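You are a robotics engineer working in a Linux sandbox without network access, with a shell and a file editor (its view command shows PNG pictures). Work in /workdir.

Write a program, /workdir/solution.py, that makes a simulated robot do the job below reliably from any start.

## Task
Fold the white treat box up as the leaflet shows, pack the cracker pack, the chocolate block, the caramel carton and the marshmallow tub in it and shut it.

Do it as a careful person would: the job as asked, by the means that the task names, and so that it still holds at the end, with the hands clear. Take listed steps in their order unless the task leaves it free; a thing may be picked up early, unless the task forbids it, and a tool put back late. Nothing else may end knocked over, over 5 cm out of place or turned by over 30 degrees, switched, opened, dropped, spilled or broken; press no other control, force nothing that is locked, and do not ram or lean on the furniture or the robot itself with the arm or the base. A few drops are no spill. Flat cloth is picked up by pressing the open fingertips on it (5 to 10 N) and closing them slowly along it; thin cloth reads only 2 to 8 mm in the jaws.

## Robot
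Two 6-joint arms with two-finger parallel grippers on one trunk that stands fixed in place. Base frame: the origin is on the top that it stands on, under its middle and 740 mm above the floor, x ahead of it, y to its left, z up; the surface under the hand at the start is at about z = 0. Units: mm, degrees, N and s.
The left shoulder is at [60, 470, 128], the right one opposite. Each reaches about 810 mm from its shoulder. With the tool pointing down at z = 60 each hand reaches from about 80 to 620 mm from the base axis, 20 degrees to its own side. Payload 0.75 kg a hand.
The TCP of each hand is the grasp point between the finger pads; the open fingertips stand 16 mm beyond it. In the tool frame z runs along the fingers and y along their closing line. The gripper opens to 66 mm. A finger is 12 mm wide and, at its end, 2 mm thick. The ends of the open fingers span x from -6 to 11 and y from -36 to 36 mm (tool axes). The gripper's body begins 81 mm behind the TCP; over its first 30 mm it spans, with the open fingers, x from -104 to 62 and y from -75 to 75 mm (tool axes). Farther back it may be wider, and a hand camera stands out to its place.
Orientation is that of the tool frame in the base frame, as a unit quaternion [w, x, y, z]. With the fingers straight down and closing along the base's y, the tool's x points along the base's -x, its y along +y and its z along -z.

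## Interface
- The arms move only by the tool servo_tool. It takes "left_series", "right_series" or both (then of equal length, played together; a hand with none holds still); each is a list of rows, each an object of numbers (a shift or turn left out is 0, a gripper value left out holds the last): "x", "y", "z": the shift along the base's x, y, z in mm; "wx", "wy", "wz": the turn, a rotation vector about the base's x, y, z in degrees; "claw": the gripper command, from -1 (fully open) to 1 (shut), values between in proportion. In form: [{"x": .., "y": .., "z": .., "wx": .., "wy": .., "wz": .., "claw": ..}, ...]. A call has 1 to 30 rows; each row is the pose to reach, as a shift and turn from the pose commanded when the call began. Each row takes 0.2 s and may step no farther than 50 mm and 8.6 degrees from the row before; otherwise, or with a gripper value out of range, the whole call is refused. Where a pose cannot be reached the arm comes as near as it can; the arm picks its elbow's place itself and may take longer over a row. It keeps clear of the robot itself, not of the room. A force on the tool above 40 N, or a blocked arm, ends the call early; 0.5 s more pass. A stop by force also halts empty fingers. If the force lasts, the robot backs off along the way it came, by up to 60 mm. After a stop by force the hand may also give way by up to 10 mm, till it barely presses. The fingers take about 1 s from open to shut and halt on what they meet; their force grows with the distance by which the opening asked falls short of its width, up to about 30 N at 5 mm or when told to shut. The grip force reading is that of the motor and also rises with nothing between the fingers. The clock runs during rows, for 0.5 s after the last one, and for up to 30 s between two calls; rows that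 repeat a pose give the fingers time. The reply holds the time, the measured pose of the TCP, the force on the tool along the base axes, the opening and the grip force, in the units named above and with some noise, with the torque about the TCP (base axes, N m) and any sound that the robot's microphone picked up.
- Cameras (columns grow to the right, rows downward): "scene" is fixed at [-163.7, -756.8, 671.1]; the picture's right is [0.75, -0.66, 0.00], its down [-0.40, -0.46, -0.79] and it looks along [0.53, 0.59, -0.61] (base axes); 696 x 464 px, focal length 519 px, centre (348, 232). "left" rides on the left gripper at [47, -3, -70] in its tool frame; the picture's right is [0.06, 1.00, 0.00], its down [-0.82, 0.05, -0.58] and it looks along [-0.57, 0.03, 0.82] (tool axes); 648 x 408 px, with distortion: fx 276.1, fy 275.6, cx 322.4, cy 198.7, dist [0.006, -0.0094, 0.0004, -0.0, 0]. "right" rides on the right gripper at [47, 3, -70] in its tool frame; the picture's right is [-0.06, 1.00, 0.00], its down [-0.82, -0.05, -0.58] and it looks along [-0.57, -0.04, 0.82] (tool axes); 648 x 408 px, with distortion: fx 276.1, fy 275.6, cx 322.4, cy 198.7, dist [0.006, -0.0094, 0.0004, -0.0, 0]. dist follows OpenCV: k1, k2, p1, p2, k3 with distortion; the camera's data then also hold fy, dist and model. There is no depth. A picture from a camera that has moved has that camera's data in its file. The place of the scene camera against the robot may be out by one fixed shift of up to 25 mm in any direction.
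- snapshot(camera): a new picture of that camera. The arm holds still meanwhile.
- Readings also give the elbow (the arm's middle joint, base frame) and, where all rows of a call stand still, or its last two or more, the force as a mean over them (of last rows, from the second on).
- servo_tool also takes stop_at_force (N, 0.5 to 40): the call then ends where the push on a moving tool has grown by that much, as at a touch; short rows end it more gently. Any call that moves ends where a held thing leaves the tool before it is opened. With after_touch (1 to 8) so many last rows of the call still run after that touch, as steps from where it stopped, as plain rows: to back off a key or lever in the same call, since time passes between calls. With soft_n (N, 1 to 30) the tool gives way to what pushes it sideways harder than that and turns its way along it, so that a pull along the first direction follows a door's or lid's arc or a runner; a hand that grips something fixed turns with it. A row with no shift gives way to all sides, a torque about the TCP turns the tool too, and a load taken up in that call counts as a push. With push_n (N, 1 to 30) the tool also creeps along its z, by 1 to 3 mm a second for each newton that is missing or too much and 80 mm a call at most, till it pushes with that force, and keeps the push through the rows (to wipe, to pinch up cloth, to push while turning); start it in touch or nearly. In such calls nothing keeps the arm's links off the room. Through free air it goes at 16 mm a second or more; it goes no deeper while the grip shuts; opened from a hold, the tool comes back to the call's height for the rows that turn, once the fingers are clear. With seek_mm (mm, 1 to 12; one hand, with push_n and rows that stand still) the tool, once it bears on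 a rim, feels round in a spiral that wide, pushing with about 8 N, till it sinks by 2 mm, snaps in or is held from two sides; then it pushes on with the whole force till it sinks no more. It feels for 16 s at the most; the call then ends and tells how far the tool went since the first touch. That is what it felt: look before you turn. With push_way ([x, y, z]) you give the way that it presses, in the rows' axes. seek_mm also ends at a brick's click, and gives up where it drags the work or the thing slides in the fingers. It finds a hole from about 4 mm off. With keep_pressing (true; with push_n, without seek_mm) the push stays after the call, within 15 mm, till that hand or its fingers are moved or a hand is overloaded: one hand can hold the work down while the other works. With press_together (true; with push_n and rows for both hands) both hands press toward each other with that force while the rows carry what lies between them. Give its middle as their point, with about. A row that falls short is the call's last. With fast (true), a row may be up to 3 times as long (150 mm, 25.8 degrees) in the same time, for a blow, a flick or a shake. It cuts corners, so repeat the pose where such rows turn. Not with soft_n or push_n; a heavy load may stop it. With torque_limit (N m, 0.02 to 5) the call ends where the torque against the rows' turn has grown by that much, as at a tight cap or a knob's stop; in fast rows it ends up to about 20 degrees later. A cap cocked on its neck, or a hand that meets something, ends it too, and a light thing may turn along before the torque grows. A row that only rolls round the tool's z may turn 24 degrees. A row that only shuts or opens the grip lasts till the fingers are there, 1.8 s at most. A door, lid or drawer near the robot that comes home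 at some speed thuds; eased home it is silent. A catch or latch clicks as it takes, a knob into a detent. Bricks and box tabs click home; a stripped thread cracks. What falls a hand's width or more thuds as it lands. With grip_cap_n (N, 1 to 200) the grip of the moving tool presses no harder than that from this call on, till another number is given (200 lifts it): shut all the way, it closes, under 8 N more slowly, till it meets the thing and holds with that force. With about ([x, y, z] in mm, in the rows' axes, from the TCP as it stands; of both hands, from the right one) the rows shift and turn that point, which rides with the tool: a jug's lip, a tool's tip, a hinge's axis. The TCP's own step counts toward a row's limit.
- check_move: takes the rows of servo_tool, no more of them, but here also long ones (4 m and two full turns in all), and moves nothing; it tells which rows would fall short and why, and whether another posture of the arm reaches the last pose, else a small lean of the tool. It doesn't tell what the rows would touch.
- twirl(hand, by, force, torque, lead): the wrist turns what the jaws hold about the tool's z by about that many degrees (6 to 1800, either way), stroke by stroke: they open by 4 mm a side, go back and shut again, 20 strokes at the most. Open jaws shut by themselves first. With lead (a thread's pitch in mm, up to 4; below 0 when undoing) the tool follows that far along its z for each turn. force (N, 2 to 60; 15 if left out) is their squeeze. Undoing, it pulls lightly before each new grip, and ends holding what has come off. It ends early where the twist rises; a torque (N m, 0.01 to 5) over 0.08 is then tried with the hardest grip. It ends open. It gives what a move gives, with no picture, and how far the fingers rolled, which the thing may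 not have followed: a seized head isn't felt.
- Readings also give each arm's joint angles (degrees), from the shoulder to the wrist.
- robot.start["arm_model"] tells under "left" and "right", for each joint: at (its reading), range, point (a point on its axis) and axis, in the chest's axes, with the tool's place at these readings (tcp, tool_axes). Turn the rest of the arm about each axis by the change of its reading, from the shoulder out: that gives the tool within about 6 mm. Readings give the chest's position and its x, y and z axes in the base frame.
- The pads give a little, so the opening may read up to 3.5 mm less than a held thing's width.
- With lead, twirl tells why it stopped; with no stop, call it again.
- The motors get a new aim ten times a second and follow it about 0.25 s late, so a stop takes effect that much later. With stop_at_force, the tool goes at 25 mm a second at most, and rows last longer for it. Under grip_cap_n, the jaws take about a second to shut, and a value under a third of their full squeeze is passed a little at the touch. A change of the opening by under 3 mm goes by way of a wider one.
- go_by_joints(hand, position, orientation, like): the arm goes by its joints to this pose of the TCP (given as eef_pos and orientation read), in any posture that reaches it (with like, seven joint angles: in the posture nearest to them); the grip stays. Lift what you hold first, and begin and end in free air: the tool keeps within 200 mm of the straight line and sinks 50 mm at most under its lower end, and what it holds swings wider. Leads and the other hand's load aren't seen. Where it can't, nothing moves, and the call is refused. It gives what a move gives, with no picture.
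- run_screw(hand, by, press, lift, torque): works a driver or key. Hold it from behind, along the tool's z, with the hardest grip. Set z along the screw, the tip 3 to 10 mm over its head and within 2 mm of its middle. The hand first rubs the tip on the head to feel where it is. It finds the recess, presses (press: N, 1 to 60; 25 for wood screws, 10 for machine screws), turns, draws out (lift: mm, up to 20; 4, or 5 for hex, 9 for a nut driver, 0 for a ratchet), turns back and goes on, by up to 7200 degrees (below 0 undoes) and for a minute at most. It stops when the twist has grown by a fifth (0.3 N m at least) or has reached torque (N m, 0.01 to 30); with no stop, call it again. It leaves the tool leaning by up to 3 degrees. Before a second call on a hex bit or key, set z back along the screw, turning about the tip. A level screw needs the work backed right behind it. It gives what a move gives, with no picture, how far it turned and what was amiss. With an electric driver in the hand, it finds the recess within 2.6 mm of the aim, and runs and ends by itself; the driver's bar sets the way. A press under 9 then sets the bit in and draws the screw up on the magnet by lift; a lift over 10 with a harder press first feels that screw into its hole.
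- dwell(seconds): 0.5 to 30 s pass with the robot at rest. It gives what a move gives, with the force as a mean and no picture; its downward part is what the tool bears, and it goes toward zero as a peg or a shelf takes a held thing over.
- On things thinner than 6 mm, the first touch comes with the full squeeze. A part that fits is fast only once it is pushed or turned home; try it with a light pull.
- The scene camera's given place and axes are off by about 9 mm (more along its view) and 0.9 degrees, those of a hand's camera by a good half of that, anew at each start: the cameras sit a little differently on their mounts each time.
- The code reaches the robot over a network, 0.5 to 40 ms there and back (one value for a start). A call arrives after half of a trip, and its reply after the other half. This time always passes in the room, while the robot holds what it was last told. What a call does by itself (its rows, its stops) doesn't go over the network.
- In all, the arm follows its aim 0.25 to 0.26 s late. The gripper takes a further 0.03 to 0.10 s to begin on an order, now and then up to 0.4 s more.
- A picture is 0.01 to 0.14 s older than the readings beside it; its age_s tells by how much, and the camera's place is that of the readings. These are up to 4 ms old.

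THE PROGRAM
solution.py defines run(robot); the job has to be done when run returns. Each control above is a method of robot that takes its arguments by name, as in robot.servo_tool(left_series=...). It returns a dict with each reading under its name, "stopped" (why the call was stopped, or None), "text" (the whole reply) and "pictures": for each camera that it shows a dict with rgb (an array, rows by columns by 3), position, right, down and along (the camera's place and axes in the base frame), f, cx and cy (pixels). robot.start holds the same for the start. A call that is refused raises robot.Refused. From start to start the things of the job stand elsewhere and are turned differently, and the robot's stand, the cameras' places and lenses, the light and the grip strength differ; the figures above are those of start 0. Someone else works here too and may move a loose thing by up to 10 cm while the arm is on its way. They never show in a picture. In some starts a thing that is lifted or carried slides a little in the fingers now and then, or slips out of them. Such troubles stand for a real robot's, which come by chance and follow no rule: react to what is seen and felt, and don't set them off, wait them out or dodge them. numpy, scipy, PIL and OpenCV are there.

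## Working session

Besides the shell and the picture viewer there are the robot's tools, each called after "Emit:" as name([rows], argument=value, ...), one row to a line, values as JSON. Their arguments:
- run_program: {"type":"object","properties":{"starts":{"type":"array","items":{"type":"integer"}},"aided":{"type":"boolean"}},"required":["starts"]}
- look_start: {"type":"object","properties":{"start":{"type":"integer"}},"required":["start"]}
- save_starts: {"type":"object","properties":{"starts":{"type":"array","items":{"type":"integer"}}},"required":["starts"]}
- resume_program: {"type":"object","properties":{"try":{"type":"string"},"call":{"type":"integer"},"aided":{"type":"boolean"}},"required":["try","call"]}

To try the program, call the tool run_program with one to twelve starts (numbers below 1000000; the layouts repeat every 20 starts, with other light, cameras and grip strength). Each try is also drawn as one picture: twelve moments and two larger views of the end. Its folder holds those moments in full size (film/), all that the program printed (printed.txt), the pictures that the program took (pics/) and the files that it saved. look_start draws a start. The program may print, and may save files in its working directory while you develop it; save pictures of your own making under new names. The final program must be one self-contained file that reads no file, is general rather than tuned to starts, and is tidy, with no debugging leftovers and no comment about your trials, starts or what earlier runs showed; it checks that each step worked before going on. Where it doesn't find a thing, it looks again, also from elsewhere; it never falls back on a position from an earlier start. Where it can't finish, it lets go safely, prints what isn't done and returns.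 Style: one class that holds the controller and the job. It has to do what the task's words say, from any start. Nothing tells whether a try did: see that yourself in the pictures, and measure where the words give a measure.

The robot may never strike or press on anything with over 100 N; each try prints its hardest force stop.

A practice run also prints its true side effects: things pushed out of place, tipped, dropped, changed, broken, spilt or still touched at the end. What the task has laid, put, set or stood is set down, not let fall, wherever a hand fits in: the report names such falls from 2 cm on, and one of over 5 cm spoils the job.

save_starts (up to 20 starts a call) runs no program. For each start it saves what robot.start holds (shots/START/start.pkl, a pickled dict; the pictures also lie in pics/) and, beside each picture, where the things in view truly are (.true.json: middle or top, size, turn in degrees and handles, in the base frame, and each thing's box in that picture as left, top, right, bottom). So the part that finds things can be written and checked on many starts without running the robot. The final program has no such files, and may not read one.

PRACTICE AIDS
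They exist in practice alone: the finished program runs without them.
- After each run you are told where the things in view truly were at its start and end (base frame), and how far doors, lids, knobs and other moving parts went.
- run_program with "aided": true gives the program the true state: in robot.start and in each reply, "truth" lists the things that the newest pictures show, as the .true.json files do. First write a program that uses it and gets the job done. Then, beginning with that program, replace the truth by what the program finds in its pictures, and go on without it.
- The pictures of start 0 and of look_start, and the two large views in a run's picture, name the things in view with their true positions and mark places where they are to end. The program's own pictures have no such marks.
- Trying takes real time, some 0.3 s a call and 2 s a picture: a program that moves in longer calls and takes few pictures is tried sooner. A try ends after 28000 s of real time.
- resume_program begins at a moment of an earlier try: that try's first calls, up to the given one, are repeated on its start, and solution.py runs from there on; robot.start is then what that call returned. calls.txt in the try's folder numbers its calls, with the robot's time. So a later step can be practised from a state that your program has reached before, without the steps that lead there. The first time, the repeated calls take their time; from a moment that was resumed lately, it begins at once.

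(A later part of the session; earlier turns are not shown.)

```bash
cd /workdir/src; cat f_fold.py
```

```text
    # ------------------------------------------------------------------ folding

    def hold(self, hand, x, y, tool, force):
        """Holds the card down with the open fingertips."""
        self.travel(hand, *self.at(x, y, 18, tool)[:2])
        self.move(hand, self.at(x, y, 6), self.at(x, y, 6, force=-force * UP), step=6)

    def slide(self, place, slack):
        """Slides the box to a place if it is farther off than slack; True if it had to."""
        if norm(wrap(self.box - place, vec(9999, 9999, 360)) * (1, 1, 3)) < slack:
            return False
        y = np.clip(-20 - place[1], -55, 55)
        self.stand_by(LEFT)
        self.hold(RIGHT, 0, y, ACROSS[RIGHT], 12)
        self.box = place.copy()
        try:
            self.move(RIGHT, self.at(0, y, 5, ACROSS[RIGHT]), step=10, turn=3)
        finally:
            tip, tool = self.pose(RIGHT)
            yaw = rotvec(tool @ ACROSS[RIGHT].T)[2]
            self.box = placed((tip[0], tip[1], yaw), (0, -y, yaw))
        self.let_go()
        return True

    def stroke(self, hand, tool, crease, out, length, start, end):
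        """Bends a narrow panel from angle start toward end. One fingertip holds the card down
        inside the crease; the other takes the panel by its edge as the hand rocks up and shuts."""
        crease, out = vec(*crease, CARD), vec(*out, 0)

        def at(tilt, span, inset, press=0., opening=OPEN, z=0., pull=0.):
            turn = rot(*(tilt * np.cross(out, UP)))
            return self.at(*(crease - inset * out + turn @ out * span / 2 + z * UP), turn @ tool,
                           opening, -press * UP - pull * out)

        edge = self.chord(start, length, 0)[0]
        if start < 6:
            inset, tilt, cap = 68 - length, -3, 16
            self.move(hand, *(at(-4, OPEN, inset - 7, z=z) for z in (65, 25, 10)), step=20)
            self.trim(hand)
            self.move(hand, *(at(-4, OPEN, inset - back, press, z=1.6)
                              for back, press in ((7, 0), (7, 3), (0, 3), (0, PRESS))), step=3.5)
            self.move(hand, *(at(a, OPEN, inset, PRESS, np.interp(a, (-3.5, -.5), (OPEN, 52)),
                                 max(0, -OPEN * sin(a) - CARD), np.interp(a, (-3, -1.5), (0, PULL)))
                              for a in np.linspace(-3.5, -.5, 8)), settle=0, grip_cap_n=20)
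            foot, inset = self.opening(hand) - edge, inset - (OPEN - self.opening(hand)) / 2
        else:
            foot = inset = min(length + 7, OPEN - 1 - edge)
            tilt, cap = -1.5, 12
            self.move(hand, *(at(tilt, OPEN, inset - 6, z=z) for z in (60, 10)), step=20)
            self.trim(hand)
            self.move(hand, at(tilt, OPEN, inset, z=5), at(tilt, OPEN, inset),
                      at(tilt, OPEN, inset, PRESS), step=4)
            self.move(hand, at(tilt, inset + edge, inset, PRESS, inset + edge - 7, pull=PULL), jaw=4,
                      grip_cap_n=float(np.interp(start, (8, 30), (17, 11))))
        path = self.rocking(length, foot, tilt, start, end if foot > length + 1 else min(end, 130))
        rows = [at(a, span, inset, PRESS, span - np.interp(angle - a, (70, 110), (8, 3)),
                   pull=np.interp(angle - a, (50, 80), (PULL, 0))) for angle, a, span in path]
        self.move(hand, *rows[:len(rows) // 3 + 1], settle=0, slippery=True)
        self.move(hand, *rows[len(rows) // 3:], settle=0, slippery=True, grip_cap_n=cap)
        self.move(hand, *(at(a, span, inset, PRESS / 2, min(OPEN, span + 3)) for _, a, span in path[::-3]),
                  at(0, OPEN, inset, PRESS / 2), slippery=True, grip_cap_n=200)
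        self.move(hand, at(0, OPEN, inset, z=3), at(0, OPEN, inset - 8, z=15), at(0, OPEN, 20, z=65),
                  step=15)

    @staticmethod
    def chord(angle, radius, foot):
        """From the inner fingertip to a point on the outside of a panel, as (outward, up)."""
        return vec(foot + radius * cos(angle) + CARD / 2 * sin(angle),
                   radius * sin(angle) - CARD / 2 * (1 + cos(angle)))

    def rocking(self, length, foot, tilt, start, end):
        """The hand's tilt and span for each angle of a panel whose edge rests on the outer pad."""
        seat, path = self.chord(start, length, foot) @ (-sin(tilt), cos(tilt)), []
        for angle in np.arange(start + 6, max(end, start + 6) + 1, 4):
            edge, flank = (self.chord(angle, r, foot) for r in (length, min(length - 10, 30)))
            tilt = atan2(edge[1], edge[0]) - np.degrees(np.arcsin(min(seat / norm(edge), .8)))
            if path and angle > 90:
                tilt = max(tilt, path[-1][1] + 2)
            if path and tilt > MOST_TILT and angle < MOST_TILT + 30:
                break
            tilt = min(tilt, MOST_TILT, atan2(flank[1], flank[0]) if angle > 90 else 90)
            if angle - tilt < 90:
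                span = edge @ (cos(tilt), sin(tilt))
            elif tilt == MOST_TILT:
                span = (foot * sin(angle) + CARD / 2 * (1 + cos(angle))) / sin(angle - tilt)
            else:
                span = norm(flank)
            path.append((angle, tilt, span))
        return path

    def fold(self, name, tool, place, enough, end):
        """Overbends a side, a wing or the flap till it stays up by itself."""
        _, crease, out, outline = PANELS[name]
        self.locate(RIGHT, *crease, tool, name)
        if self.angles[name] > enough:
            return True
        if not self.slide(place, 22):
            self.stroke(RIGHT, tool, crease, out, max(np.subtract(outline, crease) @ out),
                        self.angles[name], end)
        return False

    def turn_ear(self, hand, name):
        """Sweeps an ear round and pinches it against the inside of its side wall."""
        crease = vec(*PANELS[name][1], 0)
        sx, sy, _ = np.sign(crease)

        def at(angle, gap=0, z=15, opening=None):
            turn = rot(-sy * np.interp(angle, (0, 60, 110, 170), (10, 20, 20, 5)),
                       sx * np.interp(angle, (20, 100), (26, 0)))
            gap += np.interp(angle, (0, 45, 90, 135, 175), (3.5, 7, 8, 6, 2.5))
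            radius = np.interp(angle, (0, 90, 150), (44, 36, 38))
            finger = crease + (sx, sy, 1) * (rot(z=angle) @ vec(gap, radius, z))
            span = max(4, np.interp(angle, (100, 140), (104, 93)) - sx * finger[0])
            return self.at(*(finger + turn[:, 0] * sx * span / 2), turn @ ACROSS[hand], opening or span)

        self.travel(hand, *at(0, 35, 90)[:3], over=90)
        self.move(hand, at(0, 22), step=25)
        self.move(hand, *(at(angle) for angle in range(0, 171, 10)), at(172, opening=8), step=9,
                  settle=3, slippery=True)
        self.move(hand, at(150, opening=36), at(130), at(105), at(105, z=80), slippery=True)

    def fold_ear(self, name, place):
        sx, sy = np.sign(PANELS[name][1])
        hand = LEFT if sy > 0 else RIGHT
        self.locate(hand, sx * 50, sy * 120, ACROSS[hand], name)
        if self.angles[name] > 65:
            return True
        if not self.slide(place, 25):
            self.hold(OTHER[hand], -10 * sx, -40 * sy,
                      rot(x=20 * sy) @ rot(z=25 * sx * sy) @ ACROSS[OTHER[hand]], 14)
            self.turn_ear(hand, name)
            self.let_go()
        return False

    def crease_inner_wall(self):
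        self.locate(LEFT, 0, 160, DOWN, "inner wall")
        angle = self.angles["inner wall"] + self.angles["wall top"]
        if angle < 8 and not self.slide(BODY_PLACE, 25):
            self.stroke(LEFT, DOWN, (0, 147), (0, 1), 50.3, angle, 45)
        return angle >= 8

    def raise_front(self):
        """Runs a fingertip in under the front wall and swings it up."""
        def at(finger, tilt=-38, force=NO_FORCE):
            return self.at(*(finger - ray(tilt) * OPEN / 2), rot(x=tilt) @ DOWN, OPEN, force)

        def wall(angle):
            return FRONT + WALL * ray(angle) + 36 * ray(angle + 10)

        self.travel(LEFT, *at(vec(0, 208, 14))[:2], over=70)
        self.trim(LEFT)
        self.move(LEFT, at(vec(0, 208, 4.5)), at(vec(0, 192, 4.5)),
                  *(at(wall(a), force=3 * ray(a + 100)) for a in range(4, 85, 5)), step=9, settle=0)
        self.move(LEFT, at(wall(60), -35), at(wall(40), -35), at(vec(0, 190, 95), -30), step=15)

    def roll_front(self):
        """Rolls the inner wall over the ears and pinches it home till its tabs catch."""
        def at(angle, bend, radius, push=0., press=0.):
            finger = FRONT + WALL * ray(angle) + radius * ray(angle + bend)
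            tilt = np.interp(bend, (20, 80, 140), (-33, -20, 0))
            span = max(6, np.interp(bend, (110, 145), (108, 98)) - finger[1]) / cos(tilt)
            return self.at(*(finger + ray(tilt) * span / 2), rot(x=tilt) @ DOWN, span,
                           push * ray(angle + bend + 90) - press * UP)

        self.move(LEFT, at(45, -25, 70), at(45, -40, 35), at(48, -5, 22))
        self.move(LEFT, *(at(angle, 10, 22, 4) for angle in range(52, 93, 6)), settle=0)
        for bends in np.array_split(np.r_[16:145:6, 148:169:4], 6):
            self.move(LEFT, *(at(91, b, np.interp(b, (20, 110, 160), (21, 24, 42)),
                                 np.interp(b, (110, 140), (17, 0)),
                                 np.interp(b, (30, 70, 120, 140), (6, 0, 0, 10))) for b in bends),
                      settle=0, slippery=True)
        for y, z, opening, lift in (88, 16, 20, 0), (91, 18, 0, 0), (93, 18, 0, 6), (93, 14, 0, -10):
            self.move(LEFT, self.at(0, y, z, DOWN, opening, lift * UP), jaw=4, settle=4, slippery=True)

    def lock_front(self):
        self.locate(LEFT, 0, 110, ACROSS[LEFT], "front wall", height=110)
        if self.angles["front wall"] > 80 and self.angles["inner wall"] + self.angles["wall top"] > 165:
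            return True
        if not self.slide(BODY_PLACE, 25):
            self.travel(LEFT, *self.at(0, 200, 120, rot(x=-38) @ DOWN)[:2])
            self.hold(RIGHT, 0, -35, rot(x=35) @ ACROSS[RIGHT], 20)
            if self.angles["front wall"] < 30:
                self.raise_front()
            self.roll_front()
            self.let_go()
        return False

    # ------------------------------------------------------------------ the lid

    def behind_lid(self, wall, lid, radius, push=0., gap=0., tilt=35):
        """Waypoint with a fingertip on the outside of the lid, for angles of back wall and lid."""
        finger = BACK + WALL * ray(180 - wall) + rot(x=-wall - lid) @ vec(0, -radius, -3.5 - gap)
        span = np.interp(wall + lid, (20, 60, 90, 120), (4, 50, 50, 4))
        return self.at(*(finger - ray(tilt) * span / 2), rot(x=tilt) @ DOWN, span,
                       push * ray(90 - wall - lid))

    def swing_back_wall(self, angles, push):
        self.move(RIGHT, *(self.behind_lid(a, 0, np.interp(a, (50, 85), (170, 120)), push)
                           for a in angles))

    def reach_under_lid(self):
        self.travel(RIGHT, *self.at(0, -370, 15, rot(x=35) @ DOWN, 4)[:3], over=210)
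        self.move(RIGHT, self.at(0, -315, 15))

    def raise_back(self):
        """Lifts the lid by a wing, gets a finger under it and creases the back wall upright."""
        def at(angle, opening, height=24, pull=0):
            turn = rot(x=-angle)
            return self.at(*(BACK + turn @ vec(-86.5, -120, height)), rot(x=-.38 * angle) @ ACROSS[RIGHT],
                           opening, turn @ vec(0, -pull, pull))

        self.locate(LEFT, 0, 40, ACROSS[LEFT], "back wall")
        if self.angles["back wall"] > 25:
            return True
        if self.angles["back wall"] > 8 or not self.slide(LID_PLACE, 25):
            self.hold(LEFT, 0, 35, rot(x=-15) @ ACROSS[LEFT], 12)
            if self.angles["back wall"] <= 8:
                self.travel(RIGHT, *at(0, 40)[:3])
                self.move(RIGHT, at(0, 0), settle=3)
                self.move(RIGHT, *(at(angle, 0, pull=3) for angle in range(5, 56, 5)))
                self.move(RIGHT, *(at(angle, 0) for angle in range(50, 24, -5)))
                self.move(RIGHT, at(25, 40), at(25, 40, 80))
            self.reach_under_lid()
            self.swing_back_wall(range(10, 91, 5), 1.5)
            self.swing_back_wall(range(85, 14, -5), 0)
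            self.move(RIGHT, self.at(0, -380, 60))
            self.let_go()
        return False

    def astride(self, turn, bend, push=0., press=0., gap=0., span=None, tilt=None):
        """Waypoint with one fingertip on the lid and one on its flap."""
        hinge, down, outward = BACK + WALL * UP, ray(90 - turn), ray(270 - turn - bend)
        on_lid = hinge + 150 * ray(180 - turn) - (2.5 + gap) * down
        on_flap = (hinge + LID * ray(180 - turn) + 27 * ray(180 - turn - bend) + CARD / 2 * outward
                   - gap * down)
        span = span or norm(on_flap - on_lid)
        tilt = atan2(*(on_flap - on_lid)[:0:-1]) if tilt is None else tilt
        return self.at(*(on_lid + ray(tilt) * span / 2), rot(x=tilt) @ DOWN, span,
                       press * down - push * outward)

    def shut(self):
        """Swings the lid over, bends its flap in behind the front wall and presses it home."""
        self.locate(LEFT, 0, 110, ACROSS[LEFT], "back wall", "lid", height=120)
        if self.angles["back wall"] + self.angles["lid"] > 177:
            return True
        self.travel(LEFT, *self.at(0, 125, 50, rot(x=-45) @ ACROSS[LEFT])[:2])
        self.move(LEFT, self.at(0, 105, 42), step=10)
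        self.reach_under_lid()
        self.swing_back_wall(range(10, 91, 5), 1.5)
        self.move(RIGHT, *(self.behind_lid(89, lid, np.interp(lid, (5, 45), (120, 90)), 2.5, 0,
                                           np.interp(lid, (30, 60), (35, 45))) for lid in range(5, 66, 5)))
        self.move(LEFT, self.at(0, 135, 55), self.at(0, 200, 130))
        self.fit_box([self.look(LEFT)], ("lid", "flap"))
        self.travel(LEFT, *self.at(0, 160, 150, rot(x=-10) @ DOWN)[:2])
        self.move(LEFT, self.astride(155, 55, gap=20, span=OPEN, tilt=-5), step=25)
        self.trim(LEFT)
        self.move(LEFT, self.astride(155, 55, press=1, span=OPEN, tilt=0), self.astride(157, 60, press=2),
                  step=6)
        self.move(RIGHT, self.behind_lid(90, 63, 80, gap=20, tilt=45),
                  self.at(0, -125, 100, rot(x=30) @ ACROSS[RIGHT], OPEN), self.at(0, -120, 35),
                  self.at(0, -104, 35))
        for bend, push in (75, 3.7), (90, 6.3), (105, 9):
            self.move_both({LEFT: [self.astride(160, bend, push, 2)],
                            RIGHT: [self.at(0, -104, 35, force=(0, push * sin(bend - 20), 0))]},
                           step=2, turn=3, jaw=3, slippery=True)
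        self.move(LEFT, *(self.astride(turn, 105, 8, 2) for turn in (163, 166, 169)), step=5, slippery=True)
        self.move_both({LEFT: [self.astride(turn, 90, press=press, span=60, tilt=tilt)
                               for turn, press, tilt in ((170, 3, -10), (175, 4, 5), (181, 8, 8))],
                        RIGHT: [self.at(0, -108, 35, force=NO_FORCE)]},
                       step=4, turn=4, settle=3, slippery=True)
        self.move_both({LEFT: [self.astride(180, 90, gap=100, span=60, tilt=0)],
                        RIGHT: [self.at(0, -220, 60)]})
        return False

    # ------------------------------------------------------------------ the job

    def find_blank(self):
        for hand in HANDS:
            self.stand_by(hand)
            self.trim(hand)
        self.box = self.spot_blank(self.survey(RIGHT))
        return self.calibrate(9, 8)

    def centre_blank(self):
        self.locate(RIGHT, 0, 40, ACROSS[RIGHT])
        return not self.slide(BODY_PLACE, 15) and self.calibrate(7, 3)

    def steps(self):
        """Each step looks at how things stand: it returns True if it is done, or else works on."""
        yield "finding the flat card", 3, self.find_blank
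        yield "finding the treats", 3, self.find_treats
        for name in TREATS:
            yield f"setting the {name} aside", 8, self.set_aside, name
        yield "sliding the card to the middle", 8, self.centre_blank
        for flank in FLANK:
            yield (f"raising the {flank} side", 16, self.fold, flank + " side", ACROSS[RIGHT],
                   BODY_PLACE + ASIDE[flank], 82, 168)
        for flank in FLANK:
            yield (f"turning the {flank} front ear in", 8, self.fold_ear, flank + " front ear",
                   BODY_PLACE + ASIDE[flank])
        yield "creasing the inner wall", 10, self.crease_inner_wall
        yield "locking the front wall", 8, self.lock_front
        for flank in FLANK:
            yield (f"turning the {flank} back ear in", 8, self.fold_ear, flank + " back ear",
                   LID_PLACE + 3 * ASIDE["far"])
        for flank in FLANK:
            yield (f"creasing the {flank} wing", 16, self.fold, flank + " wing", ACROSS[RIGHT],
                   LID_PLACE + ASIDE[flank], 88, 176)
        yield "creasing the flap", 16, self.fold, "flap", DOWN, LID_PLACE + ASIDE["near"], 58, 110
        yield "raising the back wall", 6, self.raise_back
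        for name in TREATS:
            yield f"packing the {name}", 8, self.pack, name
        yield "shutting the lid", 5, self.shut

    def run(self):
        steps = list(self.steps())
        for done, (_, attempts, step, *arguments) in enumerate(steps):
            if not self.persist(attempts, step, *arguments):
                print("Not done:", ", ".join(title for title, *_ in steps[done:]))
                break
        for hand in HANDS:
            with suppress(InterruptedError, self.robot.Refused):
                self.let_go()
                self.stand_by(hand)

    def persist(self, attempts, step, *arguments):
        for self.attempt in range(attempts):
            try:
                if step(*arguments):
                    return True
            except (InterruptedError, self.robot.Refused) as trouble:
                self.recover(trouble)
        return False

    def recover(self, trouble):
        print("Starting the step anew:", trouble)
        for _ in range(3):
            with suppress(InterruptedError, self.robot.Refused):
                return self.let_go()
```

```bash
cd /workdir/src; cat c_see.py; cat e_track.py
```

```text
    # ------------------------------------------------------------------ pictures

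    def camera(self, hand, q, offsets):
        """Place and axes of a hand's camera, given the errors of the joints and of its mount."""
        tip, tool = self.forward(hand, q + offsets[:6])[:2]
        place, axes = self.mount[hand]
        return tip + tool @ (place + offsets[6:9]), tool @ axes @ rot(*offsets[9:])

    def look(self, hand):
        """Takes a picture with a hand's camera."""
        return self.view(hand, self.robot.snapshot(camera=hand)["pictures"][hand])

    def view(self, hand, picture):
        colour = cv2.GaussianBlur(np.asarray(picture["rgb"], np.float32), (0, 0), .6)
        view = SimpleNamespace(hand=hand, q=self.joints(hand), lens=picture, colour=colour,
                               grey=colour.min(2) + 15)
        self.aim_view(view)
        return view

    def aim_view(self, view):
        """Gives a view its camera pose, and marks the pixels that the fingers leave free."""
        offsets = self.offsets[view.hand]
        view.place, view.axes = self.camera(view.hand, view.q, offsets)
        tip, tool = self.forward(view.hand, view.q + offsets[:6])[:2]
        free = np.zeros(view.grey.shape, np.uint8)
        free[1:-1, 1:-1] = 1
        for s in (1, -1):
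            corners = self.project(view, (FINGER * (1, s, 1) - FINGERTIP * UP) @ tool.T + tip)
            corners[3:] += 2 * (corners[3:] - corners[[0, 2]])
            cv2.fillConvexPoly(free, cv2.convexHull(corners.astype(np.int32)), 0)
        view.free = cv2.erode(free, np.ones((9, 9), np.uint8)).astype(np.float32)

    @staticmethod
    def project(view, points, camera=None):
        place, axes = camera or (view.place, view.axes)
        lens, local = view.lens, (points - place) @ axes
        flat = local[..., :2] / np.maximum(local[..., 2:], 5)
        r2 = np.minimum((flat ** 2).sum(-1, keepdims=True), 3)
        k1, k2 = lens.get("dist", (0, 0))[:2]
        focal = lens["f"], lens.get("fy", lens["f"])
        return flat * (1 + r2 * (k1 + r2 * k2)) * focal + (lens["cx"], lens["cy"])

    @staticmethod
    def pick(image, pixels):
        """Image values at an array of pixel positions; zero outside the image."""
        grid = np.clip(pixels, -9, 9999).astype(np.float32).reshape(len(pixels), -1, 2)
        values = cv2.remap(image, grid, None, cv2.INTER_LINEAR)
        return values.reshape(pixels.shape[:-1] + image.shape[2:])

    # ------------------------------------------------------------------ model of the card

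    @staticmethod
    def sample_card():
        """Points along all edges of the flat card, and a map of its panels (2 px a mm)."""
        card_map, rows = np.full((1600, 1600), -1, np.int32), []
        for k, panel in enumerate(PANELS.values()):
            outline = np.array(panel[3])
            cv2.fillPoly(card_map, [np.rint(2 * outline + 800).astype(np.int32)], k)
            for a, b in zip(outline, np.roll(outline, -1, 0)):
                count, along = int(norm(b - a) / 7), (b - a) / norm(b - a)
                rows += [(k, *(a + (b - a) * (i + .5) / count), *along, 0) for i in range(count)]
        rows = np.array(rows + [(0, x, y, 1, 0, 1) for x, y in SLOTS])
        point, along = (np.pad(rows[:, i:i + 2], ((0, 0), (0, 1))) for i in (1, 3))
        out = np.cross(along, UP)
        beyond = np.rint(2 * (point + 1.2 * out) + 800).astype(int)
        rim = SimpleNamespace(panel=rows[:, 0].astype(int), point=point, along=along, out=out,
                              slot=rows[:, 5] > 0, beyond=card_map[beyond[:, 1], beyond[:, 0]])
        return rim, card_map

    @staticmethod
    def panel_frames(box, angles):
        """Turn and shift that take each panel's middle plane from the flat card to the base."""
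        frames = {}
        for name, (parent, crease, out, _) in PANELS.items():
            if parent is None:
                frames[name] = rot(z=box[2]), vec(box[0], box[1], CARD / 2)
            else:
                turn, shift = frames[parent]
                fold, pivot = rot(out[1] * angles[name], -out[0] * angles[name]), vec(*crease, 0)
                frames[name] = turn @ fold, shift + turn @ (pivot - fold @ pivot)
        return [np.array(part) for part in zip(*frames.values())]

    def first_panel(self, eye, points, turns, shifts):
        """Which panel the line of sight through each point meets first; -1 for none."""
        first, nearest = np.full(len(points), -1), np.full(len(points), np.inf)
        for k, (turn, shift) in enumerate(zip(turns, shifts)):
            origin, sight = (eye - shift) @ turn, (points - eye) @ turn
            for face in (-CARD / 2, CARD / 2):
                t = (face - origin[2]) / (sight[:, 2] + 1e-9)
                x, y = np.clip(2 * (origin + t[:, None] * sight) + 800.5, 0, 1599).astype(int).T[:2]
                hit = (self.card_map[y, x] == k) & (t > 0) & (t < nearest)
                first[hit], nearest[hit] = k, t[hit]
        return first

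    def card_edges(self, view, box, angles):
        """Edges that show in a view: steps from bright, level card to dimmer ground, and the
        dark lines of slots and of cut edges."""
        rim, (turns, shifts) = self.rim, self.panel_frames(box, angles)
        eye = np.einsum("kji,kj->ki", turns, view.place - shifts)
        face = np.sign(eye[:, 2])
        light = np.append(np.maximum(face * turns[:, 2, 2], 0), 0)
        sight = eye[rim.panel] - rim.point
        sight /= norm(sight)[:, None]
        cut = rim.beyond < 0
        line = rim.slot | cut & (light[rim.panel] < .6) & ((sight * rim.out).sum(1) > .4)
        flatness = (turns[rim.panel, :, 2] * turns[rim.beyond, :, 2]).sum(1).clip(-.3, 1)
        inset = np.where(cut, 0, np.sqrt((1 - flatness) / (1 + flatness)))
        depth = np.where(line & ~rim.slot, 0, CARD / 2 * face[rim.panel])
        edges = SimpleNamespace(panel=rim.panel, line=line,
                                point=rim.point + depth[:, None] * (UP - inset[:, None] * rim.out),
                                along=rim.along * face[rim.panel, None])
        inside, outside = (
            self.first_panel(view.place, self.folded(edges, turns, shifts, d * rim.out),
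                             turns, shifts) for d in (-2, 2.2))
        step = (light[rim.panel] - light[outside] > .5) & (abs(sight[:, 2]) > .25)
        shown = np.where(line, (inside == rim.panel) | (inside < 0), step & (inside == rim.panel))
        return SimpleNamespace(**{key: value[shown] for key, value in vars(edges).items()})

    @staticmethod
    def folded(edges, turns, shifts, offset=0):
        return (np.einsum("nij,nj->ni", turns[edges.panel], edges.point + offset)
                + shifts[edges.panel])

    def edge_pixels(self, view, edges, box, angles, camera=None):
        """Where edges lie in a view: their middles, 1 mm along them, and the pixels in 1 mm."""
        frames = self.panel_frames(box, angles)
        points = self.folded(edges, *frames)
        middle = self.project(view, points, camera)
        along = self.project(view, self.folded(edges, *frames, edges.along), camera) - middle
        return middle, along, view.lens["f"] / np.maximum((points - view.place) @ view.axes[:, 2], 30)

    def edge_strength(self, view, line, middle, along, scale, blur=1.):
        """Contrast of each edge at these places, in grey levels and as a share of the light."""
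        across = along[:, ::-1] * (-1, 1) / (norm(along)[:, None] + 1e-9)
        width = np.where(line, np.maximum(2.2 * scale + 1, blur), blur)[:, None] * across
        inner, centre, outer = (
            sum(self.pick(view.grey, middle + side * width + d * along) for d in (-2.5, 0, 2.5))
            for side in (-1, 0, 1))
        contrast = np.where(line, np.minimum(inner, outer) - centre, inner - outer)
        contrast *= self.pick(view.free, middle) * (outer > 0)
        return contrast, 2 * contrast / (inner + outer + 1)

    def fit_edges(self, view, line, pixels, spread, reaches):
        """Finds the change x that lays the edges pixels(x) onto those in the picture."""
        x, found, weight = np.zeros(len(spread)), np.zeros(len(line), bool), None
        for reach in reaches:
            middle, along, scale = pixels(x)
            across = along[:, ::-1] * (-1, 1) / (norm(along)[:, None] + 1e-9)
            offsets = np.linspace(-reach, reach, 41)
            contrast, strength = self.edge_strength(
                view, line, middle + offsets[:, None, None] * across, along, scale)
            best = (contrast * (1 - .15 * (offsets[:, None] / reach) ** 2)).argmax(0)
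            found = (strength.max(0) > .1) & (best > 0) & (best < 40)
            if found.sum() < 12:
                return None
            target = middle + offsets[best, None] * across

            def misfit(change):
                return np.append(((pixels(change)[0] - target) * across).sum(1)[found],
                                 change / spread)

            fit = least_squares(misfit, x, loss="cauchy", f_scale=reach / 4, max_nfev=8)
            x, weight = fit.x, fit.jac.T @ fit.jac / found.sum()
            found[found] = abs(fit.fun[:found.sum()]) < 1 + .4 * scale[found]
        shown = self.pick(view.free, pixels(x)[0]) > .5
        return SimpleNamespace(x=x, weight=weight, found=found, shown=shown,
                               share=found.sum() / max(shown.sum(), 1))

    # ------------------------------------------------------------------ calibration

    def survey(self, hand):
        """Pictures of a hand's half of the table from high up, from other places each attempt."""
        self.stand_by(OTHER[hand])
        views, shift = [], rot(z=120 * self.attempt) @ vec(20, 0, 0)
        for x, y, yaw in ((190, 330, 80), (110, 220, 95), (170, 30, 90), (300, 60, 90),
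                          (330, 280, 70), (290, 180, 45), (190, 200, 0)):
            tool = rot(z=yaw * SIDE[hand]) @ rot(y=11) @ DOWN
            self.travel(hand, vec(x, -y * SIDE[hand], 215) + shift, tool)
            views.append(self.look(hand))
        return views

    def spot_blank(self, views):
        """Rough pose of the flat card: its shape laid over a plan of the table's brightness."""
        cell, half = 5, 60
        grid = np.stack(np.meshgrid(np.arange(-300, 800, cell), np.arange(-1000, 700, cell), 0,
                                    indexing="ij"), -1)[:, :, 0]
        total, count = np.zeros((2, *grid.shape[:2]), np.float32)
        for view in views:
            pixels = self.project(view, grid)
            weight = self.pick(view.free, pixels) * (view.place[2] / norm(grid - view.place)) ** 4
            white = np.percentile(view.grey, 97)
            total += weight * np.clip(self.pick(view.grey, pixels) / white * 8 - 5.6, -1, 1)
            count += weight
        plan = total / (count + .01)
        best = -np.inf, None
        for yaw in range(-180, 180, 3):
            square = np.stack(np.mgrid[-half:half + 1, -half:half + 1, :1], -1)[:, :, 0] * cell
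            x, y = np.clip(2 * (square @ rot(z=yaw) - (0, 84, 0)) + 800, 0, 1599).astype(int).T[:2]
            shape = (self.card_map[y, x] >= 0).T.astype(np.float32)
            shape = np.pad(shape, 10)
            score = cv2.matchTemplate(plan, shape - cv2.GaussianBlur(shape, (0, 0), 6), cv2.TM_CCORR)
            i, j = np.unravel_index(score.argmax(), score.shape)
            if score[i, j] > best[0]:
                middle = grid[i + half + 10, j + half + 10] + rot(z=yaw) @ vec(0, 84, 0)
                best = score[i, j], vec(middle[0], middle[1], yaw)
        return best[1]

    def sight_blank(self, view, doubt):
        """Pose of a view's camera against the flat card, sought within doubt degrees."""
        edges = self.card_edges(view, self.box, self.angles)
        points = self.folded(edges, *self.panel_frames(self.box, self.angles))
        _, along, scale = self.edge_pixels(view, edges, self.box, self.angles)
        span = np.arange(-doubt, doubt + .1)
        tries = [view.axes @ rot(*turn) for turn in product(span, span, span[::2])]
        middles = np.array([self.project(view, points, (view.place, axes)) for axes in tries])
        score = self.edge_strength(view, edges.line, middles, along, scale, 5)[1].clip(0, .35).sum(1)
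        axes = tries[score.argmax()]

        def camera(x):
            return view.place + x[:3], axes @ rot(*x[3:])

        fit = self.fit_edges(
            view, edges.line, lambda x: self.edge_pixels(view, edges, self.box, self.angles, camera(x)),
            vec(30, 30, 30, 10, 10, 10), (12, 8, 5, 3, 2))
        if fit is None or fit.share < .7 or fit.found.sum() < 45:
            return None
        place, axes = camera(fit.x)
        turn = rot(z=self.box[2])
        return SimpleNamespace(hand=view.hand, q=view.q, place=(place - placed(self.box, NO_FORCE)) @ turn,
                               axes=turn.T @ axes, weight=np.linalg.cholesky(fit.weight).T,
                               blank=len(self.blank_poses) - 1)

    def adjust(self, sightings):
        """Fits the errors of joints and camera mounts, and the card's poses, to all sightings."""
        spread = np.tile(np.repeat((6, 14, 2), (6, 3, 3)), 2)

        def misfit(x):
            offsets, poses, rows = dict(zip(HANDS, x[:24].reshape(2, 12))), x[24:].reshape(-1, 3), []
            for s in sightings:
                place, axes = self.camera(s.hand, s.q, offsets[s.hand])
                turn = rot(z=poses[s.blank][2])
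                shift = (place - placed(poses[s.blank], s.place)) @ turn
                rows.append(s.weight @ np.append(shift, rotvec(s.axes.T @ turn.T @ axes)))
            return np.append(rows, x[:24] / spread)

        start = np.concatenate([self.offsets[hand] for hand in HANDS] + self.blank_poses)
        fit = least_squares(misfit, start, loss="soft_l1", f_scale=.3, max_nfev=40)
        self.offsets = dict(zip(HANDS, fit.x[:24].reshape(2, 12)))
        self.blank_poses = list(fit.x[24:].reshape(-1, 3))
        self.box = self.blank_poses[-1].copy()
        return norm(fit.fun[:-24].reshape(-1, 6))

    def viewpoints(self, hand, count):
        """Poses, as unlike each other as can be, from which a hand's camera sees the card."""
        poses = []
        for yaw, pitch, roll, distance, y in product(range(-40, 171, 15), (-15, 0, 15, 30),
                                                     (-28, 0, 28), (200, 290), (-70, 20, 110)):
            tool = rot(z=yaw * SIDE[hand]) @ rot(roll, pitch) @ DOWN
            sight = tool @ vec(-.3, 0, .95)
            tip = placed(self.box, (0, y, 0)) - distance * sight - tool @ self.mount[hand][0]
            wrist = tip - HAND * tool[:, 2]
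            if (sight[2] < -.7 and tip[2] > 85 and self.reachable(hand, tip, tool, 10)
                    and 130 < min(tip[0], wrist[0]) and self.room(tip, tool) > 50
                    and norm((wrist - SHOULDER[hand])[:2]) > 170):
                poses.append((yaw, tip, tool))
        traits = np.array([np.append(tool * (1, 1, 2.5), tip / 200) for _, tip, tool in poses])
        chosen = [0]
        while len(chosen) < min(count, len(poses)):
            chosen.append(norm(traits[:, None] - traits[chosen]).min(1).argmax())
        return [poses[i][1:] for i in sorted(chosen)]

    def calibrate(self, count, doubt):
        """Calibrates both arms and cameras on the flat card, and finds the card exactly."""
        views = []
        for hand in RIGHT, LEFT:
            self.stand_by(OTHER[hand])
            for tip, tool in self.viewpoints(hand, count):
                self.travel(hand, tip, tool, over=0)
                views.append(self.look(hand))
        return self.calibrate_on(views, doubt)

    def calibrate_on(self, views, doubt):
        self.blank_poses.append(self.box)
        for span in (doubt, 2):
            seen = [s for s in (self.sight_blank(view, span) for view in views) if s]
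            if not seen:
                return False
            errors = self.adjust(self.sightings + seen)[-len(seen):]
            seen = [s for s, error in zip(seen, errors) if error < 1.5]
            for view in views:
                self.aim_view(view)
        self.sightings += seen
        self.adjust(self.sightings)
        for hand in HANDS:
            self.goal[hand] = (*self.pose(hand), *self.goal[hand][2:])
            floors = [self.plan(view, self.box, 80, CARD, 20) for view in views if view.hand == hand]
            self.white[hand] *= np.median(np.vstack([c[free > .9] for _, c, free in floors]), 0)
        return all(sum(s.hand == hand for s in seen) >= 4 for hand in HANDS)

    # ------------------------------------------------------------------ following the box

    def locate(self, hand, x, y, tool, *panels, height=75):
        """Looks down on a point of the box from three sides, and finds its pose and folds."""
        self.stand_by(OTHER[hand])
        views = []
        for offset in (60, 55, -65), (60, -55, -65), (0, 0, 0):
            self.travel(hand, *self.at(*(vec(x, y, height) + tool @ offset), tool)[:2], over=height)
            views.append(self.look(hand))
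        self.fit_box(views, panels)

    def fit_box(self, views, panels):
        pass
```

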